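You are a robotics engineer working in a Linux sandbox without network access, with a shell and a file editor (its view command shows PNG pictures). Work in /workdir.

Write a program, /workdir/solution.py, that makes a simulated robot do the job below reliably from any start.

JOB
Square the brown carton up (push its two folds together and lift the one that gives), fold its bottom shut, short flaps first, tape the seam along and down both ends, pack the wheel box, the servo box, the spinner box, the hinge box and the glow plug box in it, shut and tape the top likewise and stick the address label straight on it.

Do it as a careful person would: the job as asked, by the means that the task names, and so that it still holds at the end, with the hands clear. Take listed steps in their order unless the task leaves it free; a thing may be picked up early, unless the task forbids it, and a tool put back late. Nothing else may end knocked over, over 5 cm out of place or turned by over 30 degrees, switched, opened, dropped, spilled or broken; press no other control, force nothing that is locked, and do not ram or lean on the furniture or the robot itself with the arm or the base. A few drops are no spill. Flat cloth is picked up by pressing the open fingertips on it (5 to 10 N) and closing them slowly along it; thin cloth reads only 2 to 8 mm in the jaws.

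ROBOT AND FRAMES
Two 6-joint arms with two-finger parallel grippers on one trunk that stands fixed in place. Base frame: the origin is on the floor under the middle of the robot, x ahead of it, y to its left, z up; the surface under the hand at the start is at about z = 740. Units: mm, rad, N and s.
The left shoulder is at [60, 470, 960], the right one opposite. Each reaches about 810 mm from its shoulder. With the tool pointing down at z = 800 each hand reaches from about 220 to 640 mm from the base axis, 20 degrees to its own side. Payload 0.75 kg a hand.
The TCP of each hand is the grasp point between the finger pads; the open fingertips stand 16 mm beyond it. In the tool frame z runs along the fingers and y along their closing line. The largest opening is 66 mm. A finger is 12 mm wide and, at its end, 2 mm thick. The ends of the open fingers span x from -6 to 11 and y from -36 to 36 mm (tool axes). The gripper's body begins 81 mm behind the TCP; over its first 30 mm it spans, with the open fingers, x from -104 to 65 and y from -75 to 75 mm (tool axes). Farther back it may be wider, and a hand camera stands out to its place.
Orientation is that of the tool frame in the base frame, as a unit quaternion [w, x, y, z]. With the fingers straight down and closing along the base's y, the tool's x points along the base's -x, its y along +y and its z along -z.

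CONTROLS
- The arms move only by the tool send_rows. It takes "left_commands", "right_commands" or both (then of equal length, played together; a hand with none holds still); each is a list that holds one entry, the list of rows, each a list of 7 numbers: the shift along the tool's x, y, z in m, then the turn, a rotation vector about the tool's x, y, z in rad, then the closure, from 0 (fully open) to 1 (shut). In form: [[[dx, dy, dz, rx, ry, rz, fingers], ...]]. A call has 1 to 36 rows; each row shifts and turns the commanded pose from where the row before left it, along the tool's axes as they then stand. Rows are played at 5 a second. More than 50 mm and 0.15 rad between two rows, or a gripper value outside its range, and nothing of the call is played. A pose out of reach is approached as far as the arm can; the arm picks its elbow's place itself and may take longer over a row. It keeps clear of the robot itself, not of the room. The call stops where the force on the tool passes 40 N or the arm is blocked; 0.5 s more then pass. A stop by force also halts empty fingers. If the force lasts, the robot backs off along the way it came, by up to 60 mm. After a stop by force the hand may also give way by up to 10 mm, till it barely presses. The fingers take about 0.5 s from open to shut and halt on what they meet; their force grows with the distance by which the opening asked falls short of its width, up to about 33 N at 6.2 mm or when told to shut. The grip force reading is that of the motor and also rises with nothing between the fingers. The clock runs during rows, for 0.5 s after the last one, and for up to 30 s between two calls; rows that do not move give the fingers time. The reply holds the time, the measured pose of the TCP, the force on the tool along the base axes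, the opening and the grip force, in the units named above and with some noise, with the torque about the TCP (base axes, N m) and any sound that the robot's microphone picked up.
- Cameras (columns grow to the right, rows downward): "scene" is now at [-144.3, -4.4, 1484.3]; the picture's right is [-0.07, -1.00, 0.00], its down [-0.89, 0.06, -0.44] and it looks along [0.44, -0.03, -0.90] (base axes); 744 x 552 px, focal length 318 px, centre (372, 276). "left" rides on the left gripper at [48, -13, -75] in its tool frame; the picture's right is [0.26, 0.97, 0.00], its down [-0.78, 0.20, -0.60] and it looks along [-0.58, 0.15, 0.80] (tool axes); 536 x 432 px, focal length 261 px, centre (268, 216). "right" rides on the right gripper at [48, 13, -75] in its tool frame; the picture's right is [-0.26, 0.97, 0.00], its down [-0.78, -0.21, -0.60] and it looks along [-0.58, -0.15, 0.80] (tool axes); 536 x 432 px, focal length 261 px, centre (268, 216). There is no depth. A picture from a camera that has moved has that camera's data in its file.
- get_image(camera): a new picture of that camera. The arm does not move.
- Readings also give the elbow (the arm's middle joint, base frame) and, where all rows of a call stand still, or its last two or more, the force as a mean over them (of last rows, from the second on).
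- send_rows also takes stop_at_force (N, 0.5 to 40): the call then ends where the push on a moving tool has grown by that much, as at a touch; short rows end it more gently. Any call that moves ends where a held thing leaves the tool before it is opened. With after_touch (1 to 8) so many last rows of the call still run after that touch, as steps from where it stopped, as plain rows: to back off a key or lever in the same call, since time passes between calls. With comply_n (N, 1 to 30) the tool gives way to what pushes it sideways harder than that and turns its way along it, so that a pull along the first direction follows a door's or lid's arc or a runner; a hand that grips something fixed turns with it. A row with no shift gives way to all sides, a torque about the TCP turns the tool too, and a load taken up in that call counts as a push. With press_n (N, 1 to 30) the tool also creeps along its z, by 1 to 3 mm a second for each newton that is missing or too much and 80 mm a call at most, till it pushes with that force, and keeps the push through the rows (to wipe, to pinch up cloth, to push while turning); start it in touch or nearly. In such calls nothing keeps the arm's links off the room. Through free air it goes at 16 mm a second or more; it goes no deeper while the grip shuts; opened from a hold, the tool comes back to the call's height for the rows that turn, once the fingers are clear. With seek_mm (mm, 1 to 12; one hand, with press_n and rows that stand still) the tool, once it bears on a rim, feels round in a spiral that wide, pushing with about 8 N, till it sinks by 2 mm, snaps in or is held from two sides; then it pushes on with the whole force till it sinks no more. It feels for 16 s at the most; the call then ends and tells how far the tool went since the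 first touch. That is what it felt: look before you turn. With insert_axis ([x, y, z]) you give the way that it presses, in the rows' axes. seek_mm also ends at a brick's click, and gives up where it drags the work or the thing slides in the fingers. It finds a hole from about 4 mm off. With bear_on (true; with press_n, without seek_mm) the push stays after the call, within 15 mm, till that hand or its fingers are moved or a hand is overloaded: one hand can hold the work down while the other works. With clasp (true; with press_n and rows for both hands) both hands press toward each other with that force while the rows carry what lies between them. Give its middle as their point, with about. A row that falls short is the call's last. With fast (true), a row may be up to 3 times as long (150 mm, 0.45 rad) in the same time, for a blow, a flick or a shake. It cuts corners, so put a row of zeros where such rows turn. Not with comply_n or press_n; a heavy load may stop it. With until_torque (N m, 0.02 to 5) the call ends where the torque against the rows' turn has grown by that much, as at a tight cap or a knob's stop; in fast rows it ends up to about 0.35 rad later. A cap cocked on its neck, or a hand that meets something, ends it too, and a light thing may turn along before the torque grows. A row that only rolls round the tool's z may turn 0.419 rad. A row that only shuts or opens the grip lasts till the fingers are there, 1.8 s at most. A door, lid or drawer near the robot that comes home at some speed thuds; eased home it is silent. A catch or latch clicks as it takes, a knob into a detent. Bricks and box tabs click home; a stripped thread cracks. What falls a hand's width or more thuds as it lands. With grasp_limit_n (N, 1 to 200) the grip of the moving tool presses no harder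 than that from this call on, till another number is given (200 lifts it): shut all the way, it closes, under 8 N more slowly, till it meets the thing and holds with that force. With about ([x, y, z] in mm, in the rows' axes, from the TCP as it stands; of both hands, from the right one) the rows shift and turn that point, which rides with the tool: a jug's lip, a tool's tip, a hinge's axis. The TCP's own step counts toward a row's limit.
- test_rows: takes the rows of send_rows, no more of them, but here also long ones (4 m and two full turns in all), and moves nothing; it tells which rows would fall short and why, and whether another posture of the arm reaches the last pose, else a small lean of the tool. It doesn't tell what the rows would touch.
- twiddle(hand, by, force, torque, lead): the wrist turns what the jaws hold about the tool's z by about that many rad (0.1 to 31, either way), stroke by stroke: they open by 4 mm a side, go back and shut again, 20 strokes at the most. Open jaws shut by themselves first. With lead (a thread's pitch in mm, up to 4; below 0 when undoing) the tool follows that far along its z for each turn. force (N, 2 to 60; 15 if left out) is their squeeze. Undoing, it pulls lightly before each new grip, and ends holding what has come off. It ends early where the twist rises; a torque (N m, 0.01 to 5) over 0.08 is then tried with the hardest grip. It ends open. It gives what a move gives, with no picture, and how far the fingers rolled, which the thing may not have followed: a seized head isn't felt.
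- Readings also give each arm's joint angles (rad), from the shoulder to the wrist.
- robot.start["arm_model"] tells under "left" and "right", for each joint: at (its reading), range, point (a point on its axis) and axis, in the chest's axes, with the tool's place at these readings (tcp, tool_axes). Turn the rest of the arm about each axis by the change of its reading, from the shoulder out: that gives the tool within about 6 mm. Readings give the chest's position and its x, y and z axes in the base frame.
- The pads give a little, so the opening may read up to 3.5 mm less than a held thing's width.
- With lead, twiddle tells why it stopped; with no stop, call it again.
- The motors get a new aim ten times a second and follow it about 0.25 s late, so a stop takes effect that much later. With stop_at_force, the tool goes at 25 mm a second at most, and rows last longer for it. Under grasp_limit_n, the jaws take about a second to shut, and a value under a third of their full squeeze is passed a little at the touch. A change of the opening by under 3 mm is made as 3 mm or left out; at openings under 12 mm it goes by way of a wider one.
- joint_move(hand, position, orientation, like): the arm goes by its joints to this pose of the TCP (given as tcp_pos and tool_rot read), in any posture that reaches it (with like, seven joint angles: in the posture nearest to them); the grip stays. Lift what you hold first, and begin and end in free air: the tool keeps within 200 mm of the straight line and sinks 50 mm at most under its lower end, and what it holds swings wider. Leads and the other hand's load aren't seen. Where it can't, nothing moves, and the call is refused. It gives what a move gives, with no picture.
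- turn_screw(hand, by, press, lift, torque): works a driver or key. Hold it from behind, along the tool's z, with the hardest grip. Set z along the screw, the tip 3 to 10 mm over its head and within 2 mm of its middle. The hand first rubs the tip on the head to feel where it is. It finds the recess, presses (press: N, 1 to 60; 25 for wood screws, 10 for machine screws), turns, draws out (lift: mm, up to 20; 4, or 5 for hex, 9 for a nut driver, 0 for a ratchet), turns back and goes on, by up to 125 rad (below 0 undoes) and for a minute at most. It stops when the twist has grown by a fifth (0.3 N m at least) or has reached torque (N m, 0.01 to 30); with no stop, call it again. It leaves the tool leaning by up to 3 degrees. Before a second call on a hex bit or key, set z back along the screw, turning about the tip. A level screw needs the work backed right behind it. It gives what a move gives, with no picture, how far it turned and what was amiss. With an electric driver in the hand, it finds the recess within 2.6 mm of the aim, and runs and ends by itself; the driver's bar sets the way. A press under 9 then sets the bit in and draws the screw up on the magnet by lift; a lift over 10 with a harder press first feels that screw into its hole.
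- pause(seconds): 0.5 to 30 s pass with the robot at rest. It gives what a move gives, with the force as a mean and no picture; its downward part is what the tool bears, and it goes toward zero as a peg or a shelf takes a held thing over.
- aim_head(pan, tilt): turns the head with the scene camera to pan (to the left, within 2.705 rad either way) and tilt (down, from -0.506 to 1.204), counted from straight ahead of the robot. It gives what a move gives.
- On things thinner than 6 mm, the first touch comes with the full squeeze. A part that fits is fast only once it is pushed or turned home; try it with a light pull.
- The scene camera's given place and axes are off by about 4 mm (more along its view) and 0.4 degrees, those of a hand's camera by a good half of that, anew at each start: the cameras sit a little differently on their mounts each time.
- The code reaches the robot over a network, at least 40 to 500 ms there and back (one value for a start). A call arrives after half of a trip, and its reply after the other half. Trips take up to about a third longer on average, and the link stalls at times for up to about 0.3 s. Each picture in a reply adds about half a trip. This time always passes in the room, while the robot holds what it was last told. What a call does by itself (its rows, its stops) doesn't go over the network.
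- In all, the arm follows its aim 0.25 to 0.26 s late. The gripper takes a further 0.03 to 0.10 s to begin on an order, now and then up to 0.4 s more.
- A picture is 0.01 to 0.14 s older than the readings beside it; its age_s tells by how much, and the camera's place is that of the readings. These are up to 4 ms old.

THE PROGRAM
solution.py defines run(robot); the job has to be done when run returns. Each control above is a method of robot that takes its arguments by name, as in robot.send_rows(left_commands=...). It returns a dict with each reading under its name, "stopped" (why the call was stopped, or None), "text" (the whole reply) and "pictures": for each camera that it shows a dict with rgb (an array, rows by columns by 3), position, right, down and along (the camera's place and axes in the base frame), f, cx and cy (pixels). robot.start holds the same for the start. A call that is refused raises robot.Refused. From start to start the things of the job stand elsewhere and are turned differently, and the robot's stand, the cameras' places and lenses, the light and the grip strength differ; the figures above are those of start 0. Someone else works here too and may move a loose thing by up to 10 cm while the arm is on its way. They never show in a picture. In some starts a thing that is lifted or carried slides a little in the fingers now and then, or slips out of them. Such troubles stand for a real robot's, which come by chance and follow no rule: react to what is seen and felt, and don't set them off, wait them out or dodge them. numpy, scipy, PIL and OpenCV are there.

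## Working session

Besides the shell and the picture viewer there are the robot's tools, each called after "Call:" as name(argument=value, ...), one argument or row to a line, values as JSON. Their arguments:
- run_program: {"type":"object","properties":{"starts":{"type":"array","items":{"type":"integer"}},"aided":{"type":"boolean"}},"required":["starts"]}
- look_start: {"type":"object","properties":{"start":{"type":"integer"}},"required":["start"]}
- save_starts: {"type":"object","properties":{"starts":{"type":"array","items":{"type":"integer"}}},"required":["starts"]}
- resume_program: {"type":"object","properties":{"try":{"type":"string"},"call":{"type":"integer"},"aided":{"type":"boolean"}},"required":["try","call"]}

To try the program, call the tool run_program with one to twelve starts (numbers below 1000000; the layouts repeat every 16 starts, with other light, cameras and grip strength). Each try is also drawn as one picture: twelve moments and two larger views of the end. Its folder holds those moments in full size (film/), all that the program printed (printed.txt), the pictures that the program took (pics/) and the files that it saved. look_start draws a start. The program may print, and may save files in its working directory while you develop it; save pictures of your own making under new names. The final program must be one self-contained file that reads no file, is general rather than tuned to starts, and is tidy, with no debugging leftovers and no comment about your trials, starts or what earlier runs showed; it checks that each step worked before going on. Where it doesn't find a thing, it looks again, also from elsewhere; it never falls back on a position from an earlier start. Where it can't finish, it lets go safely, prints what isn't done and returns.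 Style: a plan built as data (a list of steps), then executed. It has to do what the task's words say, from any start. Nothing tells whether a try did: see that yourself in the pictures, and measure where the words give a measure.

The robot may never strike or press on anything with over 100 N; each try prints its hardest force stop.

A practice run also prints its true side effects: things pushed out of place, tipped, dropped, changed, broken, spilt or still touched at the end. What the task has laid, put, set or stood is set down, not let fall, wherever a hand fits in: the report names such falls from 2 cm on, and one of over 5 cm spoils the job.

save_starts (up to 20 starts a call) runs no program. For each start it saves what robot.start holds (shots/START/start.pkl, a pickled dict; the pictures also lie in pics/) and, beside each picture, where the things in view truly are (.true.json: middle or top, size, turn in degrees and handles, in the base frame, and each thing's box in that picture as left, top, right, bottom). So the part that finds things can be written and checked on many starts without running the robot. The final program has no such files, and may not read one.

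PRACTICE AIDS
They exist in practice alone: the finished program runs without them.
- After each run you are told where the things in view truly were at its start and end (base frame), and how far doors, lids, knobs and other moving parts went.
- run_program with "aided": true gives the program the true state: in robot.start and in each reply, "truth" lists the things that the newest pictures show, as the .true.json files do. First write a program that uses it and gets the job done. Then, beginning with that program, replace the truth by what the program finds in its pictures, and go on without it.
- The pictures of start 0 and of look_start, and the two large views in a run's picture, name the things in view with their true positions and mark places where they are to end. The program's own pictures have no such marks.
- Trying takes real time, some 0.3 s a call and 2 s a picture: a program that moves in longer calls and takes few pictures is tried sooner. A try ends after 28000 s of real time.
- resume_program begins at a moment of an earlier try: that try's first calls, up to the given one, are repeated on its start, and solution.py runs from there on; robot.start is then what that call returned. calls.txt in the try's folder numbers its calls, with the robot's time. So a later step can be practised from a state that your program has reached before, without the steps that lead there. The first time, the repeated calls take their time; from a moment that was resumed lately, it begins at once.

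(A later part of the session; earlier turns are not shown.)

Call:
run_program(
  starts=[128,129,130,131,134,136,138,139,140,141,142,143],
  aided=true,
)

```text
start 128: the program ran to its end; ended at 815 s after 365 calls; force stops 0; side effects: none; picture: runs/112_start128/film.png
truly, at the start (base frame, mm): brown carton middle [302.0, -146.0, 742.0], turned -88.0 degrees; wheel box middle [402.0, 163.0, 753.0], turned -169.0 degrees; brown carton inside top [258.0, -148.0, 818.0], turned -88.0 degrees; servo box middle [503.0, 120.0, 755.0], turned 91.0 degrees; spinner box middle [289.0, 248.0, 760.0], turned 21.0 degrees; hinge box middle [450.0, 313.0, 750.0], turned 109.0 degrees; glow plug box middle [306.0, 113.0, 751.0], turned -99.0 degrees; address label middle [481.0, -459.0, 815.0], turned -98.0 degrees; brown carton left wall middle [301.0, -111.0, 748.0], turned to 2.0 degrees (shut 90.0, open 0.0); brown carton left top flap middle [386.0, -108.0, 748.0], turned to 0.0 degrees (shut 90.0, open 0.0); carton leaflet middle [577.0, -165.0, 885.0], turned -90.0 degrees; brown carton back wall middle [307.0, -296.0, 751.0], turned to 178.0 degrees (shut 90.0, open 0.0); brown carton back top flap middle [396.0, -293.0, 751.0], turned to 0.0 degrees (shut 90.0, open 0.0); brown carton left bottom flap middle [216.0, -114.0, 748.0], turned to 0.0 degrees (shut 90.0, open 0.0); brown carton front top flap middle [391.0, -143.0, 742.0], turned to 0.0 degrees (shut 90.0, open 0.0); brown carton back bottom flap middle [218.0, -299.0, 751.0], turned to 0.0 degrees (shut 90.0, open 0.0)
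truly, at the end (base frame, mm): glow plug box middle [413.0, -97.0, 758.0], turned 50.0 degrees; address label middle [325.0, -112.0, 845.0], turned 50.0 degrees; brown carton left wall middle [260.0, -18.0, 792.0], turned to 88.1 degrees (shut 90.0, open 0.0); brown carton left top flap middle [290.0, -42.0, 839.0], turned to 90.0 degrees (shut 90.0, open 0.0); brown carton front top flap middle [369.0, -59.0, 843.0], turned to 90.3 degrees (shut 90.0, open 0.0); brown carton back top flap middle [323.0, -121.0, 843.0], turned to 90.2 degrees (shut 90.0, open 0.0); brown carton back wall middle [299.0, -150.0, 792.0], turned to 91.9 degrees (shut 90.0, open 0.0); brown carton right top flap middle [402.0, -138.0, 837.0], turned to 93.5 degrees (shut 90.0, open 0.0); brown carton right wall middle [432.0, -161.0, 792.0], turned to 88.1 degrees (shut 90.0, open 0.0); label feeder middle [507.0, -462.0, 777.0], turned -98.0 degrees; blue tape gun middle [405.0, -653.0, 769.0], turned 12.0 degrees; carton leaflet middle [580.0, -165.0, 885.0], turned -89.0 degrees
truly, parts that move: brown carton left wall turns from 90 (shut) to 0 (open) degrees: 2 at the start, 2 to 135 on the way, 88.1 at the end; brown carton left top flap turns from 90 (shut) to 0 (open) degrees: 0 at the start, -1 to 146.3 on the way, 90 at the end; brown carton back wall turns from 90 (shut) to 0 (open) degrees: 178 at the start, 45 to 178 on the way, 91.9 at the end; brown carton back top flap turns from 90 (shut) to 0 (open) degrees: 0 at the start, -44.8 to 90.5 on the way, 90.2 at the end; brown carton left bottom flap turns from 90 (shut) to 0 (open) degrees: 0 at the start, 0 to 153.4 on the way, 89.9 at the end; brown carton front top flap turns from 90 (shut) to 0 (open) degrees: 0 at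 the start, -43 to 90.4 on the way, 90.3 at the end; brown carton back bottom flap turns from 90 (shut) to 0 (open) degrees: 0 at the start, -5.3 to 90.4 on the way, 90.1 at the end; brown carton front bottom flap turns from 90 (shut) to 0 (open) degrees: 0 at the start, -0.6 to 90.4 on the way, 90.1 at the end

start 129: the program ran to its end; ended at 834 s after 346 calls; force stops 0; side effects: none; picture: runs/112_start129/film.png
truly, at the start (base frame, mm): brown carton middle [390.0, -51.0, 742.0], turned -84.0 degrees; wheel box middle [320.0, 283.0, 753.0], turned -15.0 degrees; brown carton inside top [345.0, -56.0, 818.0], turned -84.0 degrees; servo box middle [311.0, 160.0, 755.0], turned -8.0 degrees; spinner box middle [396.0, 377.0, 760.0], turned -131.0 degrees; hinge box middle [572.0, 258.0, 750.0], turned -97.0 degrees; glow plug box middle [588.0, 356.0, 751.0], turned 1.0 degrees; address label middle [580.0, -358.0, 815.0], turned -95.0 degrees; brown carton front bottom flap middle [301.0, -61.0, 742.0], turned to 0.0 degrees (shut 90.0, open 0.0); brown carton back bottom flap middle [318.0, -210.0, 751.0], turned to 0.0 degrees (shut 90.0, open 0.0); brown carton left bottom flap middle [301.0, -25.0, 748.0], turned to 0.0 degrees (shut 90.0, open 0.0); brown carton back wall middle [406.0, -200.0, 751.0], turned to 178.0 degrees (shut 90.0, open 0.0); brown carton left wall middle [386.0, -16.0, 748.0], turned to 2.0 degrees (shut 90.0, open 0.0); brown carton front top flap middle [478.0, -41.0, 742.0], turned to 0.0 degrees (shut 90.0, open 0.0); brown carton back top flap middle [494.0, -190.0, 751.0], turned to 0.0 degrees (shut 90.0, open 0.0); brown carton left top flap middle [470.0, -7.0, 748.0], turned to 0.0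 degrees (shut 90.0, open 0.0)
truly, at the end (base frame, mm): brown carton middle [425.0, -34.0, 792.0], turned -40.0 degrees; address label middle [356.0, -121.0, 845.0], turned 51.0 degrees; brown carton back top flap middle [356.0, -127.0, 843.0], turned to 90.2 degrees (shut 90.0, open 0.0); blue tape gun middle [481.0, -554.0, 769.0], turned 11.0 degrees; brown carton right top flap middle [435.0, -143.0, 837.0], turned to 93.6 degrees (shut 90.0, open 0.0); brown carton back wall middle [332.0, -156.0, 792.0], turned to 92.5 degrees (shut 90.0, open 0.0); brown carton right wall middle [465.0, -166.0, 792.0], turned to 87.5 degrees (shut 90.0, open 0.0); label feeder middle [605.0, -360.0, 777.0], turned -95.0 degrees; brown carton front top flap middle [401.0, -63.0, 843.0], turned to 90.3 degrees (shut 90.0, open 0.0); brown carton left top flap middle [323.0, -47.0, 839.0], turned to 90.0 degrees (shut 90.0, open 0.0)
truly, parts that move: brown carton front bottom flap turns from 90 (shut) to 0 (open) degrees: 0 at the start, -1.3 to 90.4 on the way, 90.1 at the end; brown carton back bottom flap turns from 90 (shut) to 0 (open) degrees: 0 at the start, -3.9 to 90.4 on the way, 90 at the end; brown carton left bottom flap turns from 90 (shut) to 0 (open) degrees: 0 at the start, 0 to 153.8 on the way, 89.9 at the end; brown carton back wall turns from 90 (shut) to 0 (open) degrees: 178 at the start, 49.9 to 178 on the way, 92.5 at the end; brown carton left wall turns from 90 (shut) to 0 (open) degrees: 2 at the start, 2 to 130.1 on the way, 87.5 at the end; brown carton front top flap turns from 90 (shut) to 0 (open) degrees: 0 at the start, -44.4 to 90.3 on the way, 90.3 at the end; brown carton back top flap turns from 90 (shut) to 0 (open) degrees: 0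 at the start, -44.3 to 90.4 on the way, 90.2 at the end; brown carton left top flap turns from 90 (shut) to 0 (open) degrees: 0 at the start, -1.2 to 147.4 on the way, 90 at the end

start 130: the program ran to its end; ended at 467 s after 197 calls; force stops 0; side effects: none; picture: runs/112_start130/film.png
truly, at the start (base frame, mm): brown carton middle [420.0, -10.0, 742.0], turned -90.0 degrees; wheel box middle [407.0, 209.0, 753.0], turned 68.0 degrees; brown carton inside top [375.0, -10.0, 818.0], turned -90.0 degrees; servo box middle [318.0, 365.0, 755.0], turned -176.0 degrees; spinner box middle [278.0, 212.0, 760.0], turned 89.0 degrees; hinge box middle [498.0, 342.0, 750.0], turned -34.0 degrees; glow plug box middle [283.0, 283.0, 751.0], turned 179.0 degrees; address label middle [555.0, -375.0, 815.0], turned -90.0 degrees; brown carton front bottom flap middle [331.0, -10.0, 742.0], turned to 0.0 degrees (shut 90.0, open 0.0); brown carton left bottom flap middle [335.0, 25.0, 748.0], turned to 0.0 degrees (shut 90.0, open 0.0); brown carton back bottom flap middle [331.0, -160.0, 751.0], turned to 0.0 degrees (shut 90.0, open 0.0); brown carton left wall middle [420.0, 25.0, 748.0], turned to 2.0 degrees (shut 90.0, open 0.0); brown carton back wall middle [420.0, -160.0, 751.0], turned to 178.0 degrees (shut 90.0, open 0.0); brown carton left top flap middle [505.0, 25.0, 748.0], turned to 0.0 degrees (shut 90.0, open 0.0); brown carton front top flap middle [509.0, -10.0, 742.0], turned to 0.0 degrees (shut 90.0, open 0.0); carton leaflet middle [627.0, -65.0, 885.0], turned -90.0 degrees
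truly, at the end (base frame, mm): brown carton middle [425.0, -11.0, 792.0], turned -116.0 degrees; wheel box middle [423.0, 248.0, 753.0], turned 73.0 degrees; brown carton inside top [355.0, 22.0, 748.0], turned -116.0 degrees; servo box middle [318.0, 365.0, 755.0], turned -176.0 degrees; spinner box middle [278.0, 212.0, 760.0], turned 89.0 degrees; hinge box middle [498.0, 342.0, 750.0], turned -34.0 degrees; glow plug box middle [283.0, 283.0, 751.0], turned 179.0 degrees; address label middle [555.0, -375.0, 815.0], turned -90.0 degrees; blue tape gun middle [449.0, -521.0, 769.0], turned 4.0 degrees; brown carton left top flap middle [403.0, 121.0, 877.0], turned to 0.0 degrees (shut 90.0, open 0.0); brown carton right top flap middle [306.0, -80.0, 877.0], turned to -0.0 degrees (shut 90.0, open 0.0); label feeder middle [581.0, -375.0, 777.0], turned -90.0 degrees; brown carton back top flap middle [260.0, 64.0, 870.0], turned to -44.9 degrees (shut 90.0, open 0.0); brown carton left wall middle [403.0, 121.0, 792.0], turned to 88.5 degrees (shut 90.0, open 0.0); brown carton right wall middle [306.0, -80.0, 792.0], turned to 88.5 degrees (shut 90.0, open 0.0)
truly, parts that move: brown carton front bottom flap turns from 90 (shut) to 0 (open) degrees: 0 at the start, 0 to 90.5 on the way, 90.4 at the end; brown carton left bottom flap turns from 90 (shut) to 0 (open) degrees: 0 at the start, 0 to 157.5 on the way, 92.4 at the end; brown carton back bottom flap turns from 90 (shut) to 0 (open) degrees: 0 at the start, -1.7 to 90.5 on the way, 90.4 at the end; brown carton left wall turns from 90 (shut) to 0 (open) degrees: 2 at the start, 2 to 135 on the way, 88.5 at the end; brown carton back wall turns from 90 (shut) to 0 (open) degrees: 178 at the start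, 45 to 178 on the way, 91.5 at the end; brown carton left top flap turns from 90 (shut) to 0 (open) degrees: 0 at the start, 0 to 0 on the way, 0 at the end; brown carton front top flap turns from 90 (shut) to 0 (open) degrees: 0 at the start, -45.3 to 1.7 on the way, -45.3 at the end; brown carton back top flap turns from 90 (shut) to 0 (open) degrees: 0 at the start, -44.9 to 2.1 on the way, -44.9 at the end

start 131: the program ran to its end; ended at 731 s after 331 calls; force stops 0; side effects: none; picture: runs/112_start131/film.png
truly, at the start (base frame, mm): brown carton middle [470.0, 40.0, 742.0], turned -90.0 degrees; wheel box middle [616.0, 362.0, 753.0], turned 79.0 degrees; brown carton inside top [425.0, 40.0, 818.0], turned -90.0 degrees; servo box middle [493.0, 215.0, 755.0], turned 139.0 degrees; spinner box middle [625.0, 265.0, 760.0], turned 112.0 degrees; hinge box middle [492.0, 381.0, 750.0], turned 158.0 degrees; glow plug box middle [406.0, 411.0, 751.0], turned 104.0 degrees; address label middle [605.0, -325.0, 815.0], turned -90.0 degrees; brown carton back bottom flap middle [381.0, -110.0, 751.0], turned to 0.0 degrees (shut 90.0, open 0.0); brown carton front bottom flap middle [381.0, 40.0, 742.0], turned to 0.0 degrees (shut 90.0, open 0.0); brown carton left bottom flap middle [385.0, 75.0, 748.0], turned to 0.0 degrees (shut 90.0, open 0.0); brown carton back wall middle [470.0, -110.0, 751.0], turned to 178.0 degrees (shut 90.0, open 0.0); brown carton left wall middle [470.0, 75.0, 748.0], turned to 2.0 degrees (shut 90.0, open 0.0); brown carton back top flap middle [559.0, -110.0, 751.0], turned to 0.0 degrees (shut 90.0, open 0.0); brown carton front top flap middle [559.0, 40.0, 742.0], turned to 0.0 degrees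 (shut 90.0, open 0.0); brown carton left top flap middle [555.0, 75.0, 748.0], turned to 0.0 degrees (shut 90.0, open 0.0)
truly, at the end (base frame, mm): brown carton middle [426.0, -30.0, 792.0], turned -38.0 degrees; address label middle [360.0, -118.0, 845.0], turned 53.0 degrees; blue tape gun middle [503.0, -475.0, 769.0], turned 5.0 degrees; brown carton back top flap middle [359.0, -124.0, 843.0], turned to 90.2 degrees (shut 90.0, open 0.0); brown carton right top flap middle [438.0, -139.0, 837.0], turned to 93.5 degrees (shut 90.0, open 0.0); brown carton back wall middle [336.0, -155.0, 792.0], turned to 92.3 degrees (shut 90.0, open 0.0); brown carton right wall middle [469.0, -161.0, 792.0], turned to 87.7 degrees (shut 90.0, open 0.0); brown carton front top flap middle [402.0, -60.0, 843.0], turned to 90.3 degrees (shut 90.0, open 0.0); label feeder middle [631.0, -325.0, 777.0], turned -90.0 degrees; brown carton left top flap middle [323.0, -46.0, 839.0], turned to 90.6 degrees (shut 90.0, open 0.0)
truly, parts that move: brown carton back bottom flap turns from 90 (shut) to 0 (open) degrees: 0 at the start, -5.8 to 90.4 on the way, 90 at the end; brown carton front bottom flap turns from 90 (shut) to 0 (open) degrees: 0 at the start, -1.4 to 90.4 on the way, 90 at the end; brown carton left bottom flap turns from 90 (shut) to 0 (open) degrees: 0 at the start, 0 to 153.2 on the way, 89.9 at the end; brown carton back wall turns from 90 (shut) to 0 (open) degrees: 178 at the start, 49.8 to 178 on the way, 92.3 at the end; brown carton left wall turns from 90 (shut) to 0 (open) degrees: 2 at the start, 2 to 130.2 on the way, 87.7 at the end; brown carton back top flap turns from 90 (shut) to 0 (open) degrees: 0 at the start, -45.2 to 90.4 on the way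, 90.2 at the end; brown carton front top flap turns from 90 (shut) to 0 (open) degrees: 0 at the start, -41.9 to 90.4 on the way, 90.3 at the end; brown carton left top flap turns from 90 (shut) to 0 (open) degrees: 0 at the start, -0.5 to 149.2 on the way, 90.6 at the end

start 134: the program ran to its end; ended at 947 s after 394 calls; force stops 0; side effects: none; picture: runs/112_start134/film.png
truly, at the start (base frame, mm): wheel box middle [417.0, 308.0, 753.0], turned -128.0 degrees; brown carton inside top [364.0, -142.0, 818.0], turned -71.0 degrees; servo box middle [466.0, 155.0, 755.0], turned -146.0 degrees; spinner box middle [543.0, 48.0, 760.0], turned -139.0 degrees; hinge box middle [659.0, 113.0, 750.0], turned 92.0 degrees; glow plug box middle [432.0, 55.0, 751.0], turned 72.0 degrees; address label middle [646.0, -467.0, 815.0], turned -93.0 degrees; brown carton back bottom flap middle [372.0, -298.0, 751.0], turned to 0.0 degrees (shut 90.0, open 0.0); brown carton front bottom flap middle [322.0, -157.0, 742.0], turned to 0.0 degrees (shut 90.0, open 0.0); brown carton left bottom flap middle [314.0, -123.0, 748.0], turned to 0.0 degrees (shut 90.0, open 0.0); brown carton back wall middle [456.0, -269.0, 751.0], turned to 178.0 degrees (shut 90.0, open 0.0); brown carton left wall middle [394.0, -95.0, 748.0], turned to 2.0 degrees (shut 90.0, open 0.0); brown carton back top flap middle [539.0, -240.0, 751.0], turned to 0.0 degrees (shut 90.0, open 0.0); brown carton front top flap middle [490.0, -98.0, 742.0], turned to 0.0 degrees (shut 90.0, open 0.0); brown carton left top flap middle [475.0, -66.0, 748.0], turned to 0.0 degrees (shut 90.0, open 0.0); carton leaflet middle [677.0, -165.0, 885.0], turned -90.0 degrees
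truly, at the end (base frame, mm): brown carton middle [427.0, -26.0, 792.0], turned -38.0 degrees; address label middle [360.0, -115.0, 845.0], turned 52.0 degrees; brown carton back top flap middle [361.0, -121.0, 843.0], turned to 90.2 degrees (shut 90.0, open 0.0); brown carton right top flap middle [440.0, -135.0, 837.0], turned to 93.4 degrees (shut 90.0, open 0.0); brown carton back wall middle [337.0, -151.0, 792.0], turned to 92.3 degrees (shut 90.0, open 0.0); brown carton right wall middle [470.0, -157.0, 792.0], turned to 87.7 degrees (shut 90.0, open 0.0); brown carton front top flap middle [404.0, -56.0, 843.0], turned to 90.3 degrees (shut 90.0, open 0.0)
truly, parts that move: brown carton back bottom flap turns from 90 (shut) to 0 (open) degrees: 0 at the start, -6.3 to 90.5 on the way, 90 at the end; brown carton front bottom flap turns from 90 (shut) to 0 (open) degrees: 0 at the start, 0 to 90.5 on the way, 90 at the end; brown carton left bottom flap turns from 90 (shut) to 0 (open) degrees: 0 at the start, 0 to 154.9 on the way, 89.9 at the end; brown carton back wall turns from 90 (shut) to 0 (open) degrees: 178 at the start, 45 to 178 on the way, 92.3 at the end; brown carton left wall turns from 90 (shut) to 0 (open) degrees: 2 at the start, 2 to 135 on the way, 87.7 at the end; brown carton back top flap turns from 90 (shut) to 0 (open) degrees: 0 at the start, -43.3 to 90.4 on the way, 90.2 at the end; brown carton front top flap turns from 90 (shut) to 0 (open) degrees: 0 at the start, -40.4 to 90.4 on the way, 90.3 at the end; brown carton left top flap turns from 90 (shut) to 0 (open) degrees: 0 at the start, -0.6 to 149.2 on the way, 90.6 at the end

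start 136: the program ran to its end; ended at 706 s after 381 calls; force stops 0; side effects: sc gun is still touched; picture: runs/112_start136/film.png
truly, at the start (base frame, mm): brown carton middle [355.0, 26.0, 742.0], turned -74.0 degrees; wheel box middle [488.0, 238.0, 753.0], turned -33.0 degrees; brown carton inside top [312.0, 13.0, 818.0], turned -74.0 degrees; servo box middle [343.0, 237.0, 755.0], turned 139.0 degrees; spinner box middle [595.0, 265.0, 760.0], turned 92.0 degrees; hinge box middle [504.0, 377.0, 750.0], turned 44.0 degrees; glow plug box middle [312.0, 368.0, 751.0], turned 53.0 degrees; address label middle [477.0, -309.0, 815.0], turned -92.0 degrees; brown carton back wall middle [397.0, -118.0, 751.0], turned to 178.0 degrees (shut 90.0, open 0.0); brown carton back bottom flap middle [311.0, -143.0, 751.0], turned to 0.0 degrees (shut 90.0, open 0.0); brown carton front bottom flap middle [269.0, 1.0, 742.0], turned to 0.0 degrees (shut 90.0, open 0.0); brown carton left wall middle [345.0, 60.0, 748.0], turned to 2.0 degrees (shut 90.0, open 0.0); brown carton left bottom flap middle [263.0, 36.0, 748.0], turned to 0.0 degrees (shut 90.0, open 0.0); brown carton back top flap middle [482.0, -93.0, 751.0], turned to 0.0 degrees (shut 90.0, open 0.0); brown carton front top flap middle [440.0, 51.0, 742.0], turned to 0.0 degrees (shut 90.0, open 0.0); brown carton left top flap middle [426.0, 83.0, 748.0], turned to 0.0 degrees (shut 90.0, open 0.0)
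truly, at the end (base frame, mm): glow plug box middle [446.0, -97.0, 758.0], turned -129.0 degrees; address label middle [477.0, -309.0, 815.0], turned -92.0 degrees; brown carton back top flap middle [349.0, -129.0, 866.0], turned to 52.6 degrees (shut 90.0, open 0.0); blue tape gun middle [233.0, -594.0, 756.0], turned -109.0 degrees; label feeder middle [503.0, -310.0, 777.0], turned -92.0 degrees; brown carton right top flap middle [434.0, -138.0, 837.0], turned to 93.6 degrees (shut 90.0, open 0.0); brown carton back wall middle [330.0, -153.0, 792.0], turned to 91.7 degrees (shut 90.0, open 0.0); brown carton right wall middle [464.0, -161.0, 792.0], turned to 88.3 degrees (shut 90.0, open 0.0); brown carton front top flap middle [403.0, -54.0, 866.0], turned to 53.3 degrees (shut 90.0, open 0.0); brown carton left top flap middle [319.0, -45.0, 839.0], turned to 90.7 degrees (shut 90.0, open 0.0)
truly, parts that move: brown carton back wall turns from 90 (shut) to 0 (open) degrees: 178 at the start, 46.5 to 178 on the way, 91.7 at the end; brown carton back bottom flap turns from 90 (shut) to 0 (open) degrees: 0 at the start, -6.1 to 90.4 on the way, 90 at the end; brown carton front bottom flap turns from 90 (shut) to 0 (open) degrees: 0 at the start, -1.3 to 90.4 on the way, 90.1 at the end; brown carton left wall turns from 90 (shut) to 0 (open) degrees: 2 at the start, 2 to 133.5 on the way, 88.3 at the end; brown carton left bottom flap turns from 90 (shut) to 0 (open) degrees: 0 at the start, 0 to 154.8 on the way, 89.9 at the end; brown carton back top flap turns from 90 (shut) to 0 (open) degrees: 0 at the start, -44.8 to 90.5 on the way, 52.6 at the end; brown carton front top flap turns from 90 (shut) to 0 (open) degrees: 0 at the start, -42.9 to 90.4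 on the way, 53.3 at the end; brown carton left top flap turns from 90 (shut) to 0 (open) degrees: 0 at the start, -0.5 to 149.2 on the way, 90.7 at the end

start 138: the program ran to its end; ended at 821 s after 393 calls; force stops 0; side effects: none; picture: runs/112_start138/film.png
truly, at the start (base frame, mm): brown carton middle [516.0, -38.0, 742.0], turned -87.0 degrees; wheel box middle [396.0, 140.0, 753.0], turned 118.0 degrees; brown carton inside top [472.0, -41.0, 818.0], turned -87.0 degrees; servo box middle [444.0, 253.0, 755.0], turned -134.0 degrees; spinner box middle [536.0, 239.0, 760.0], turned 52.0 degrees; hinge box middle [637.0, 283.0, 750.0], turned 144.0 degrees; glow plug box middle [529.0, 126.0, 751.0], turned 36.0 degrees; address label middle [607.0, -408.0, 815.0], turned -101.0 degrees; brown carton front bottom flap middle [427.0, -44.0, 742.0], turned to 0.0 degrees (shut 90.0, open 0.0); brown carton left bottom flap middle [429.0, -8.0, 748.0], turned to 0.0 degrees (shut 90.0, open 0.0); brown carton back bottom flap middle [436.0, -193.0, 751.0], turned to 0.0 degrees (shut 90.0, open 0.0); brown carton left wall middle [514.0, -3.0, 748.0], turned to 2.0 degrees (shut 90.0, open 0.0); brown carton back wall middle [525.0, -188.0, 751.0], turned to 178.0 degrees (shut 90.0, open 0.0); brown carton left top flap middle [599.0, 2.0, 748.0], turned to 0.0 degrees (shut 90.0, open 0.0); brown carton front top flap middle [605.0, -33.0, 742.0], turned to 0.0 degrees (shut 90.0, open 0.0); brown carton back top flap middle [614.0, -183.0, 751.0], turned to 0.0 degrees (shut 90.0, open 0.0)
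truly, at the end (base frame, mm): brown carton middle [479.0, -20.0, 792.0], turned -36.0 degrees; address label middle [413.0, -108.0, 845.0], turned 54.0 degrees; brown carton back top flap middle [414.0, -116.0, 843.0], turned to 90.2 degrees (shut 90.0, open 0.0); brown carton back wall middle [392.0, -147.0, 792.0], turned to 91.7 degrees (shut 90.0, open 0.0); label feeder middle [633.0, -413.0, 777.0], turned -101.0 degrees; blue tape gun middle [569.0, -568.0, 769.0], turned -2.0 degrees
truly, parts that move: brown carton front bottom flap turns from 90 (shut) to 0 (open) degrees: 0 at the start, 0 to 90.5 on the way, 90 at the end; brown carton left bottom flap turns from 90 (shut) to 0 (open) degrees: 0 at the start, 0 to 157.5 on the way, 90 at the end; brown carton back bottom flap turns from 90 (shut) to 0 (open) degrees: 0 at the start, -6.5 to 90.4 on the way, 90.1 at the end; brown carton left wall turns from 90 (shut) to 0 (open) degrees: 2 at the start, 2 to 134.9 on the way, 88.3 at the end; brown carton back wall turns from 90 (shut) to 0 (open) degrees: 178 at the start, 45.1 to 178 on the way, 91.7 at the end; brown carton left top flap turns from 90 (shut) to 0 (open) degrees: 0 at the start, 0 to 149.1 on the way, 90.5 at the end; brown carton front top flap turns from 90 (shut) to 0 (open) degrees: 0 at the start, -39.6 to 90.4 on the way, 90.3 at the end; brown carton back top flap turns from 90 (shut) to 0 (open) degrees: 0 at the start, -45.2 to 90.4 on the way, 90.2 at the end

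start 139: the program ran to its end; ended at 850 s after 381 calls; force stops 0; side effects: none; picture: runs/112_start139/film.png
truly, at the start (base frame, mm): brown carton middle [420.0, -10.0, 742.0], turned -90.0 degrees; wheel box middle [415.0, 152.0, 753.0], turned 17.0 degrees; brown carton inside top [375.0, -10.0, 818.0], turned -90.0 degrees; servo box middle [301.0, 141.0, 755.0], turned 99.0 degrees; spinner box middle [399.0, 339.0, 760.0], turned -35.0 degrees; hinge box middle [558.0, 328.0, 750.0], turned 60.0 degrees; glow plug box middle [283.0, 345.0, 751.0], turned -114.0 degrees; address label middle [555.0, -375.0, 815.0], turned -90.0 degrees; brown carton back bottom flap middle [331.0, -160.0, 751.0], turned to 0.0 degrees (shut 90.0, open 0.0); brown carton back wall middle [420.0, -160.0, 751.0], turned to 178.0 degrees (shut 90.0, open 0.0); brown carton front bottom flap middle [331.0, -10.0, 742.0], turned to 0.0 degrees (shut 90.0, open 0.0); brown carton left bottom flap middle [335.0, 25.0, 748.0], turned to 0.0 degrees (shut 90.0, open 0.0); brown carton left wall middle [420.0, 25.0, 748.0], turned to 2.0 degrees (shut 90.0, open 0.0); brown carton back top flap middle [509.0, -160.0, 751.0], turned to 0.0 degrees (shut 90.0, open 0.0); brown carton front top flap middle [509.0, -10.0, 742.0], turned to 0.0 degrees (shut 90.0, open 0.0); carton leaflet middle [627.0, -65.0, 885.0], turned -90.0 degrees
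truly, at the end (base frame, mm): brown carton middle [427.0, -28.0, 792.0], turned -40.0 degrees; address label middle [361.0, -115.0, 845.0], turned 51.0 degrees; blue tape gun middle [458.0, -520.0, 769.0], turned 5.0 degrees; brown carton back top flap middle [358.0, -121.0, 843.0], turned to 90.2 degrees (shut 90.0, open 0.0); brown carton right top flap middle [436.0, -137.0, 837.0], turned to 92.7 degrees (shut 90.0, open 0.0); brown carton back wall middle [334.0, -150.0, 792.0], turned to 92.5 degrees (shut 90.0, open 0.0); label feeder middle [581.0, -375.0, 777.0], turned -90.0 degrees; brown carton right wall middle [467.0, -161.0, 792.0], turned to 87.5 degrees (shut 90.0, open 0.0); brown carton front top flap middle [403.0, -57.0, 843.0], turned to 90.3 degrees (shut 90.0, open 0.0); brown carton left top flap middle [325.0, -41.0, 839.0], turned to 90.6 degrees (shut 90.0, open 0.0)
truly, parts that move: brown carton back bottom flap turns from 90 (shut) to 0 (open) degrees: 0 at the start, -5.2 to 90.5 on the way, 90.1 at the end; brown carton back wall turns from 90 (shut) to 0 (open) degrees: 178 at the start, 48.8 to 178 on the way, 92.5 at the end; brown carton front bottom flap turns from 90 (shut) to 0 (open) degrees: 0 at the start, -1.2 to 90.5 on the way, 90.1 at the end; brown carton left bottom flap turns from 90 (shut) to 0 (open) degrees: 0 at the start, 0 to 154.2 on the way, 89.9 at the end; brown carton left wall turns from 90 (shut) to 0 (open) degrees: 2 at the start, 2 to 131.2 on the way, 87.5 at the end; brown carton back top flap turns from 90 (shut) to 0 (open) degrees: 0 at the start, -44 to 90.4 on the way, 90.2 at the end; brown carton front top flap turns from 90 (shut) to 0 (open) degrees: 0 at the start, -43.8 to 90.3 on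 the way, 90.3 at the end; brown carton left top flap turns from 90 (shut) to 0 (open) degrees: 0 at the start, -0.3 to 149.3 on the way, 90.6 at the end

start 140: the program ran to its end; ended at 901 s after 384 calls; force stops 0; side effects: none; picture: runs/112_start140/film.png
truly, at the start (base frame, mm): brown carton middle [473.0, 3.0, 742.0], turned -93.0 degrees; wheel box middle [507.0, 196.0, 753.0], turned -72.0 degrees; brown carton inside top [428.0, 6.0, 818.0], turned -93.0 degrees; servo box middle [511.0, 380.0, 755.0], turned 103.0 degrees; spinner box middle [401.0, 241.0, 760.0], turned -102.0 degrees; hinge box middle [705.0, 275.0, 750.0], turned -126.0 degrees; glow plug box middle [503.0, 286.0, 751.0], turned -10.0 degrees; address label middle [671.0, -351.0, 815.0], turned -91.0 degrees; brown carton back bottom flap middle [375.0, -141.0, 751.0], turned to 0.0 degrees (shut 90.0, open 0.0); brown carton left bottom flap middle [390.0, 43.0, 748.0], turned to 0.0 degrees (shut 90.0, open 0.0); brown carton front bottom flap middle [384.0, 8.0, 742.0], turned to 0.0 degrees (shut 90.0, open 0.0); brown carton back wall middle [463.0, -147.0, 751.0], turned to 178.0 degrees (shut 90.0, open 0.0); brown carton left wall middle [475.0, 38.0, 748.0], turned to 2.0 degrees (shut 90.0, open 0.0); brown carton left top flap middle [559.0, 33.0, 748.0], turned to 0.0 degrees (shut 90.0, open 0.0); brown carton back top flap middle [552.0, -152.0, 751.0], turned to 0.0 degrees (shut 90.0, open 0.0); brown carton front top flap middle [561.0, -2.0, 742.0], turned to 0.0 degrees (shut 90.0, open 0.0)
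truly, at the end (base frame, mm): brown carton middle [474.0, -21.0, 792.0], turned -36.0 degrees; address label middle [410.0, -111.0, 845.0], turned 55.0 degrees; brown carton back top flap middle [412.0, -118.0, 843.0], turned to 90.2 degrees (shut 90.0, open 0.0); brown carton back wall middle [390.0, -149.0, 792.0], turned to 92.4 degrees (shut 90.0, open 0.0); blue tape gun middle [561.0, -521.0, 769.0], turned -2.0 degrees
truly, parts that move: brown carton back bottom flap turns from 90 (shut) to 0 (open) degrees: 0 at the start, -6 to 90.4 on the way, 90 at the end; brown carton left bottom flap turns from 90 (shut) to 0 (open) degrees: 0 at the start, 0 to 154.2 on the way, 89.9 at the end; brown carton front bottom flap turns from 90 (shut) to 0 (open) degrees: 0 at the start, 0 to 90.4 on the way, 90 at the end; brown carton back wall turns from 90 (shut) to 0 (open) degrees: 178 at the start, 48.4 to 178 on the way, 92.4 at the end; brown carton left wall turns from 90 (shut) to 0 (open) degrees: 2 at the start, 2 to 131.6 on the way, 87.6 at the end; brown carton left top flap turns from 90 (shut) to 0 (open) degrees: 0 at the start, -1 to 149.1 on the way, 90.6 at the end; brown carton back top flap turns from 90 (shut) to 0 (open) degrees: 0 at the start, -44 to 90.4 on the way, 90.2 at the end; brown carton front top flap turns from 90 (shut) to 0 (open) degrees: 0 at the start, -39.6 to 90.3 on the way, 90.3 at the end

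start 141: the program ran to its end; ended at 845 s after 332 calls; force stops 0; side effects: none; picture: runs/112_start141/film.png
truly, at the start (base frame, mm): brown carton middle [420.0, -10.0, 742.0], turned -90.0 degrees; wheel box middle [444.0, 395.0, 753.0], turned 22.0 degrees; brown carton inside top [375.0, -10.0, 818.0], turned -90.0 degrees; servo box middle [499.0, 232.0, 755.0], turned 60.0 degrees; spinner box middle [543.0, 343.0, 760.0], turned -84.0 degrees; hinge box middle [404.0, 263.0, 750.0], turned -158.0 degrees; glow plug box middle [286.0, 374.0, 751.0], turned 120.0 degrees; address label middle [555.0, -375.0, 815.0], turned -90.0 degrees; brown carton front bottom flap middle [331.0, -10.0, 742.0], turned to 0.0 degrees (shut 90.0, open 0.0); brown carton left bottom flap middle [335.0, 25.0, 748.0], turned to 0.0 degrees (shut 90.0, open 0.0); brown carton back bottom flap middle [331.0, -160.0, 751.0], turned to 0.0 degrees (shut 90.0, open 0.0); brown carton left wall middle [420.0, 25.0, 748.0], turned to 2.0 degrees (shut 90.0, open 0.0); brown carton back wall middle [420.0, -160.0, 751.0], turned to 178.0 degrees (shut 90.0, open 0.0); carton leaflet middle [627.0, -65.0, 885.0], turned -90.0 degrees; brown carton left top flap middle [505.0, 25.0, 748.0], turned to 0.0 degrees (shut 90.0, open 0.0); brown carton front top flap middle [509.0, -10.0, 742.0], turned to 0.0 degrees (shut 90.0, open 0.0)
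truly, at the end (base frame, mm): brown carton middle [428.0, -27.0, 792.0], turned -38.0 degrees; address label middle [364.0, -113.0, 845.0], turned 52.0 degrees; blue tape gun middle [457.0, -532.0, 769.0], turned 5.0 degrees; brown carton back top flap middle [360.0, -121.0, 843.0], turned to 90.2 degrees (shut 90.0, open 0.0); brown carton right top flap middle [439.0, -135.0, 837.0], turned to 93.4 degrees (shut 90.0, open 0.0); brown carton back wall middle [337.0, -150.0, 792.0], turned to 92.1 degrees (shut 90.0, open 0.0); label feeder middle [582.0, -375.0, 777.0], turned -90.0 degrees; brown carton right wall middle [470.0, -158.0, 792.0], turned to 87.9 degrees (shut 90.0, open 0.0); brown carton front top flap middle [404.0, -57.0, 843.0], turned to 90.3 degrees (shut 90.0, open 0.0)
truly, parts that move: brown carton front bottom flap turns from 90 (shut) to 0 (open) degrees: 0 at the start, -1.4 to 90.4 on the way, 90.1 at the end; brown carton left bottom flap turns from 90 (shut) to 0 (open) degrees: 0 at the start, 0 to 154.5 on the way, 89.9 at the end; brown carton back bottom flap turns from 90 (shut) to 0 (open) degrees: 0 at the start, -6.1 to 90.4 on the way, 90.1 at the end; brown carton left wall turns from 90 (shut) to 0 (open) degrees: 2 at the start, 2 to 130.7 on the way, 87.9 at the end; brown carton back wall turns from 90 (shut) to 0 (open) degrees: 178 at the start, 49.3 to 178 on the way, 92.1 at the end; brown carton left top flap turns from 90 (shut) to 0 (open) degrees: 0 at the start, -1.2 to 149.3 on the way, 90.6 at the end; brown carton front top flap turns from 90 (shut) to 0 (open) degrees: 0 at the start, -44.2 to 90.4 on the way, 90.3 at the end; brown carton back top flap turns from 90 (shut) to 0 (open) degrees: 0 at the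 start, -44.6 to 90.4 on the way, 90.2 at the end

start 142: the program ran to its end; ended at 773 s after 350 calls; force stops 0; side effects: none; picture: runs/112_start142/film.png
truly, at the start (base frame, mm): brown carton middle [450.0, 113.0, 742.0], turned -76.0 degrees; wheel box middle [656.0, 260.0, 753.0], turned -4.0 degrees; brown carton inside top [406.0, 102.0, 818.0], turned -76.0 degrees; servo box middle [417.0, 490.0, 755.0], turned -84.0 degrees; spinner box middle [635.0, 359.0, 760.0], turned -164.0 degrees; hinge box middle [528.0, 392.0, 750.0], turned 118.0 degrees; glow plug box middle [485.0, 292.0, 751.0], turned -8.0 degrees; address label middle [654.0, -303.0, 815.0], turned -93.0 degrees; brown carton left bottom flap middle [359.0, 127.0, 748.0], turned to 0.0 degrees (shut 90.0, open 0.0); brown carton left wall middle [441.0, 147.0, 748.0], turned to 2.0 degrees (shut 90.0, open 0.0); brown carton back bottom flap middle [400.0, -54.0, 751.0], turned to 0.0 degrees (shut 90.0, open 0.0); brown carton front bottom flap middle [364.0, 92.0, 742.0], turned to 0.0 degrees (shut 90.0, open 0.0); brown carton left top flap middle [523.0, 168.0, 748.0], turned to 0.0 degrees (shut 90.0, open 0.0); brown carton back wall middle [486.0, -32.0, 751.0], turned to 178.0 degrees (shut 90.0, open 0.0); brown carton front top flap middle [536.0, 135.0, 742.0], turned to 0.0 degrees (shut 90.0, open 0.0); brown carton back top flap middle [572.0, -10.0, 751.0], turned to 0.0 degrees (shut 90.0, open 0.0)
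truly, at the end (base frame, mm): brown carton middle [472.0, -23.0, 792.0], turned -35.0 degrees; address label middle [410.0, -115.0, 845.0], turned 56.0 degrees; brown carton back top flap middle [411.0, -121.0, 843.0], turned to 90.2 degrees (shut 90.0, open 0.0); brown carton back wall middle [389.0, -153.0, 792.0], turned to 92.2 degrees (shut 90.0, open 0.0); blue tape gun middle [561.0, -474.0, 769.0], turned -1.0 degrees; brown carton left top flap middle [371.0, -45.0, 839.0], turned to 90.1 degrees (shut 90.0, open 0.0)
truly, parts that move: brown carton left bottom flap turns from 90 (shut) to 0 (open) degrees: 0 at the start, 0 to 155.3 on the way, 89.9 at the end; brown carton left wall turns from 90 (shut) to 0 (open) degrees: 2 at the start, 2 to 135 on the way, 87.8 at the end; brown carton back bottom flap turns from 90 (shut) to 0 (open) degrees: 0 at the start, -6.1 to 90.4 on the way, 90.1 at the end; brown carton front bottom flap turns from 90 (shut) to 0 (open) degrees: 0 at the start, 0 to 90.4 on the way, 90 at the end; brown carton left top flap turns from 90 (shut) to 0 (open) degrees: 0 at the start, -4.3 to 148.3 on the way, 90.1 at the end; brown carton back wall turns from 90 (shut) to 0 (open) degrees: 178 at the start, 45 to 178 on the way, 92.2 at the end; brown carton front top flap turns from 90 (shut) to 0 (open) degrees: 0 at the start, -42.6 to 90.4 on the way, 90.3 at the end; brown carton back top flap turns from 90 (shut) to 0 (open) degrees: 0 at the start, -43.5 to 90.4 on the way, 90.2 at the end

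start 143: the program ran to its end; ended at 914 s after 354 calls; force stops 0; side effects: none; picture: runs/112_start143/film.png
truly, at the start (base frame, mm): brown carton middle [470.0, 90.0, 742.0], turned -90.0 degrees; wheel box middle [593.0, 424.0, 753.0], turned 84.0 degrees; brown carton inside top [425.0, 90.0, 818.0], turned -90.0 degrees; servo box middle [423.0, 299.0, 755.0], turned -132.0 degrees; spinner box middle [333.0, 334.0, 760.0], turned -58.0 degrees; hinge box middle [342.0, 470.0, 750.0], turned 83.0 degrees; glow plug box middle [435.0, 464.0, 751.0], turned 82.0 degrees; address label middle [605.0, -275.0, 815.0], turned -90.0 degrees; brown carton back bottom flap middle [381.0, -60.0, 751.0], turned to 0.0 degrees (shut 90.0, open 0.0); brown carton back wall middle [470.0, -60.0, 751.0], turned to 178.0 degrees (shut 90.0, open 0.0); brown carton front bottom flap middle [381.0, 90.0, 742.0], turned to 0.0 degrees (shut 90.0, open 0.0); brown carton left bottom flap middle [385.0, 125.0, 748.0], turned to 0.0 degrees (shut 90.0, open 0.0); brown carton left wall middle [470.0, 125.0, 748.0], turned to 2.0 degrees (shut 90.0, open 0.0); brown carton back top flap middle [559.0, -60.0, 751.0], turned to 0.0 degrees (shut 90.0, open 0.0); brown carton front top flap middle [559.0, 90.0, 742.0], turned to 0.0 degrees (shut 90.0, open 0.0); carton leaflet middle [677.0, 35.0, 885.0], turned -90.0 degrees
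truly, at the end (base frame, mm): brown carton middle [423.0, -32.0, 792.0], turned -37.0 degrees; address label middle [355.0, -122.0, 845.0], turned 53.0 degrees; blue tape gun middle [502.0, -426.0, 769.0], turned 4.0 degrees; brown carton back top flap middle [356.0, -126.0, 843.0], turned to 90.3 degrees (shut 90.0, open 0.0); brown carton right top flap middle [436.0, -140.0, 837.0], turned to 93.7 degrees (shut 90.0, open 0.0); brown carton back wall middle [333.0, -156.0, 792.0], turned to 91.6 degrees (shut 90.0, open 0.0); brown carton right wall middle [467.0, -162.0, 792.0], turned to 88.4 degrees (shut 90.0, open 0.0); brown carton front top flap middle [400.0, -62.0, 843.0], turned to 90.3 degrees (shut 90.0, open 0.0); brown carton left top flap middle [320.0, -49.0, 838.0], turned to 91.0 degrees (shut 90.0, open 0.0)
truly, parts that move: brown carton back bottom flap turns from 90 (shut) to 0 (open) degrees: 0 at the start, -3.1 to 90.5 on the way, 90 at the end; brown carton back wall turns from 90 (shut) to 0 (open) degrees: 178 at the start, 46.7 to 178 on the way, 91.6 at the end; brown carton front bottom flap turns from 90 (shut) to 0 (open) degrees: 0 at the start, 0 to 90.5 on the way, 90 at the end; brown carton left bottom flap turns from 90 (shut) to 0 (open) degrees: 0 at the start, 0 to 155.8 on the way, 89.9 at the end; brown carton left wall turns from 90 (shut) to 0 (open) degrees: 2 at the start, 2 to 133.3 on the way, 88.4 at the end; brown carton back top flap turns from 90 (shut) to 0 (open) degrees: 0 at the start, -45.4 to 90.5 on the way, 90.3 at the end; brown carton front top flap turns from 90 (shut) to 0 (open) degrees: 0 at the start, -43.8 to 90.4 on the way, 90.3 at the end; brown carton left top flap turns from 90 (shut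) to 0 (open) degrees: 0 at the start, -0.1 to 149 on the way, 91 at the end
```

```bash
cd /workdir
W=150 V='   tape\| tape \[\| gun (\| held\| on ' tools/over 112; for d in runs/112_*; do grep -m1 "carton bottom up" $d/out.txt; done; grep -h "carton lying" runs/112_*/out.txt | grep -v "corner 2 \|corner 3 \|corner 1 " | awk '{print $8}' | tr '\n' ' '
```

```text
## 112_start128
 [27 take the hands]END 361 803s
 [27 take the hands] TROUBLE a move was cut short: stopped in row 12 (left hand): the arm was blocked (arm near the robot's body); the commanded pose 
## 112_start129
 [27 take the hands]END 340 816s
## 112_start130
 [13 pack the wheel] TROUBLE joint_move was refused: it found no way there; nothing moved
 [13 pack the wheel] CHECK FAILED pack the wheel box
 [13 pack the wheel] TROUBLE joint_move was refused: it found no way there; nothing moved
 [13 pack the wheel] CHECK FAILED pack the wheel box
 [13 pack the wheel] TROUBLE joint_move was refused: it found no way there; nothing moved
 [13 pack the wheel] CHECK FAILED pack the wheel box
 [13 pack the wheel] TROUBLE joint_move was refused: it found no way there; nothing moved
 [13 pack the wheel] CHECK FAILED pack the wheel box
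 [13 pack the wheel]GAVE UP pack the wheel box joint_move was refused: it found no way there; nothing moved
## 112_start131
 [27 take the hands]END 325 716s
## 112_start134
 [2 make room for] TROUBLE the fingers have missed the hinge box
 [2 make room for] CHECK FAILED make room for the carton
 [27 take the hands]END 388 929s
## 112_start136
 [9 put the tape] TROUBLE the tape gun is not to be seen
 [9 put the tape] TROUBLE the tape gun is not to be seen
 [9 put the tape] TROUBLE the tape gun is not to be seen
 [9 put the tape] TROUBLE the tape gun is not to be seen
 [9 put the tape] TROUBLE the tape gun is not to be seen
 [9 put the tape] TROUBLE the tape gun is not to be seen
 [9 put the tape] TROUBLE the tape gun is not to be seen
 [9 put the tape]GAVE UP put the tape gun back after the bottom the tape gun is not to be seen
 [21 take the tape] TROUBLE the tape gun is not to be seen
 [21 take the tape] CHECK FAILED take the tape gun for the top
 [21 take the tape] TROUBLE the tape gun is not to be seen
 [21 take the tape] CHECK FAILED take the tape gun for the top
 [21 take the tape] TROUBLE the tape gun is not to be seen
 [21 take the tape] CHECK FAILED take the tape gun for the top
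 [21 take the tape] TROUBLE the tape gun is not to be seen
 [21 take the tape] CHECK FAILED take the tape gun for the top
 [21 take the tape]GAVE UP take the tape gun for the top the tape gun is not to be seen
## 112_start138
 [2 make room for] TROUBLE the fingers have missed the glow plug box
 [2 make room for] CHECK FAILED make room for the carton
 [27 take the hands]END 387 806s
## 112_start139
 [13 pack the wheel] TROUBLE the wheel box no longer lies under the fingers
 [13 pack the wheel] CHECK FAILED pack the wheel box
 [14 pack the servo] TROUBLE the servo box no longer lies under the fingers
 [14 pack the servo] CHECK FAILED pack the servo box
 [27 take the hands]END 375 834s
## 112_start140
 [7 take the tape] CHECK FAILED take the tape gun for the bottom
 [27 take the hands]END 378 884s
## 112_start141
 [27 take the hands]END 326 827s
## 112_start142
 [27 take the hands]END 344 758s
## 112_start143
 [27 take the hands]END 348 896s
   carton bottom up [328. -89.] az 141 corner 87 [-4.  3.  3. -3.] sup 0.92
   carton bottom up [ 380. -101.] az 140 corner 76 [-2.  2.  2. -1.] sup 0.81
   carton bottom up [374. -98.] az 141 corner 87 [-2.  2.  2. -1.] sup 0.85
   carton bottom up [ 380. -101.] az 141 corner 78 [-1.  0.  1. -0.] sup 0.88
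   carton bottom up [380. -99.] az 141 corner 88 [-3. -4.  2. -0.] sup 0.86
   carton bottom up [ 378. -100.] az 141 corner 79 [-2.  0.  1. -1.] sup 0.87
   carton bottom up [423. -99.] az 143 corner 80 [-2.  1.  2. -1.] sup 0.83
   carton bottom up [ 379. -102.] az 141 corner 79 [-3.  2.  2. -1.] sup 0.89
   carton bottom up [ 422. -103.] az 142 corner 82 [-2. -1. -0. -0.] sup 0.84
   carton bottom up [ 385. -101.] az 141 corner 80 [-2.  3.  2. -2.] sup 0.92
   carton bottom up [ 424. -101.] az 143 corner 84 [-0.  1.  0. -1.] sup 0.82
   carton bottom up [ 381. -101.] az 141 corner 83 [-1.  2.  1. -1.] sup 0.87
105 81 88 92 82 corner 83 83 82 85 82 87 85 
```

```bash
cd /workdir; M=1 L=1 W=190 tools/brief 112 130 | sed -n '/== 12/,$p' | cut -c1-170 | head -22; echo; M=1 L=1 W=190 tools/brief 112 136 | sed -n '/== 9/,/== 10/p' | cut -c1-190 | head -16; grep -m3 "   gun" runs/112_start136/out.txt; grep "TEXT" runs/112_start136/out.txt | cut -c1-150 | tail -n +8 | head -8
```

```text
== 12 spread its long flaps (call 162, 401s, cpu 26)
 way push_outward l {lean: 28} cost 2.3 slack 0.44 q5 0.62 q3 1.63 {}
 way push_outward r {lean: 28} cost 1.8 slack 0.26 q5 0.71 q3 1.13 {}
 m 163 409s l[314 52 972] e[-1.5 -0.4 -1.2] 0.2 F[-4 5 1] w0.0 g17 r[404 -15 972] e[1.4 -0.4 -2.5] 0.5 F[-5 -6 -1] w0.0 g16
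 look v049s 164 btf=0 bw=91 fbf=90 ftf=0 ltf=0 lw=88 rtf=0 rw=88 ton[424.0, -12.0, 792.0] -116.0 90 ide[355.0, 22.0, 748.0] -116.0 None
 m 165 415s l[274 72 980] e[0.5 0.6 0.2] 0.5 F[0 -1 -4] w0.0 g16 r[444 -35 980] e[2.1 0.1 -3.9] 0.5 F[1 -1 -5] w0.0 g17
 look v050s 166 btf=-44 bw=91 ftf=-45 ltf=0 lw=88 rtf=0 rw=88 ton[425.0, -11.0, 792.0] -116.0 90 ide[355.0, 22.0, 748.0] -116.0 None
 carton upright [359 19] az 64 corner 92 [-46 -0 -48 -1] sup 0.99
== 13 pack the wheel box (call 166, 415s, cpu 27)
 m 167 419s r[572 -100 1192] e[1.6 0.2 -4.3] 0.6 F[8 4 0] w0.0 g16
 m 169 425s r[330 -420 1080] e[-0.2 -1.3 1.4] 0.7 F[6 1 2] w0.0 g16
 way grasp_of_a_box l {quarter: 0, name: wheel box} cost 1.4 slack 0.35 q5 0.75 q3 1.78 {}
 m 170 431s l[433 260 844] e[-0.9 -1 1.1] 0.4 F[0 0 3] w66.0 g0
 look v051l 171 
 m 172 433s l[426 243 801] e[-2 -0.2 1.4] 0.3 F[1 -1 3] w66.0 g0
 m 173 434s l[426 243 801] e[-1 -1.3 -0.6] 0.4 F[-3 1 3] w66.0 g0
 m 174 435s l[426 243 801] e[0.4 -0.3 -0.6] 0.3 F[-6 1 2] w66.0 g0
 look v052l 175 
 close [-0.3 -0.8]
 m 176 438s l[422 232 763] e[1.2 -2 -0.3] 0.4 F[-5 3 3] w66.0 g0
 m 177 440s l[422 232 763] e[1.9 -3 0.1] 0.6 F[-4 1 3] w48.2 g21
 m 178 442s l[405 243 883] e[2.9 1 -0.7] 0.4 F[6 -3 -3] w48.2 g21

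== 9 put the tape gun back after the bottom (call 156, 333s, cpu 39)
 look v044s 157 bbf=90 fbf=90 lbf=92 lw=88 rtf=0 ton[338.0, -164.0, 866.0] -35.0 90 ide[383.0, -101.0, 911.0] -35.0 None
 gun (array([1.8, -4.8, 0.5]), array([-0 , 0.6, 0]))
 m 158 334s r[536 -214 1144] e[-0.5 -0.7 1.5] 0.5 F[-8 -3 -10] w21.7 g32
 TEXT 159 [heard: thud, stopped in row 24 (right hand): the held thing left the tool; the commanded pose is now the measured one]
 TROUBLE a move was cut short: stopped in row 24 (right hand): the held thing left the tool; the commanded pose is now the measured one
 m 159 340s r[463 -523 769] e[23.4 -24.5 308] 91.4 F[-4 1 -4] w0.0 g25
 m 162 343s l[326 421 1083] e[-0.1 0.1 0.4] 0.1 F[2 0 0] w20.0 g0 r[487 -548 1078] e[0.2 0.2 -0.1] 0.1 F[-4 -1 -3] w20.0 g0
 m 163 345s l[326 421 1143] e[0.7 -0.5 1.3] 0.3 F[-5 1 -6] w20.0 g0
 m 164 346s r[490 -532 1140] e[1.1 0.8 -0.8] 0.2 F[-10 0 -7] w20.0 g0
 look v045s 165 ton[338.0, -164.0, 866.0] -35.0 90 ide[383.0, -101.0, 911.0] -35.0 None
 m 166 350s l[330 420 1080] e[-0.8 -1.4 3.3] 0.7 F[5 0 4] w20.0 g0 r[330 -420 1080] e[0.8 -1.1 3.6] 0.6 F[6 0 4] w20.0 g0
 look v046s 167 bbf=90 fbf=90 ftf=1 lbf=92 lw=88 rtf=0 ton[338.0, -164.0, 866.0] -35.0 90 ide[383.0, -101.0, 911.0] -35.0 None
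 m 168 351s r[406 -471 956] e[0.9 1.3 0.6] 0.3 F[-7 0 -1] w66.0 g0
 look v047r 169 
 m 170 353s r[435 -542 956] e[0.6 0.2 -0.6] 0.3 F[-8 1 -1] w66.0 g0
   gun (array([-0.4,  0.8, -9. ]), array([-0. ,  1.8, -0. ]))
   gun (array([ 1.8, -4.8,  0.5]), array([-0. ,  0.6,  0. ]))
```

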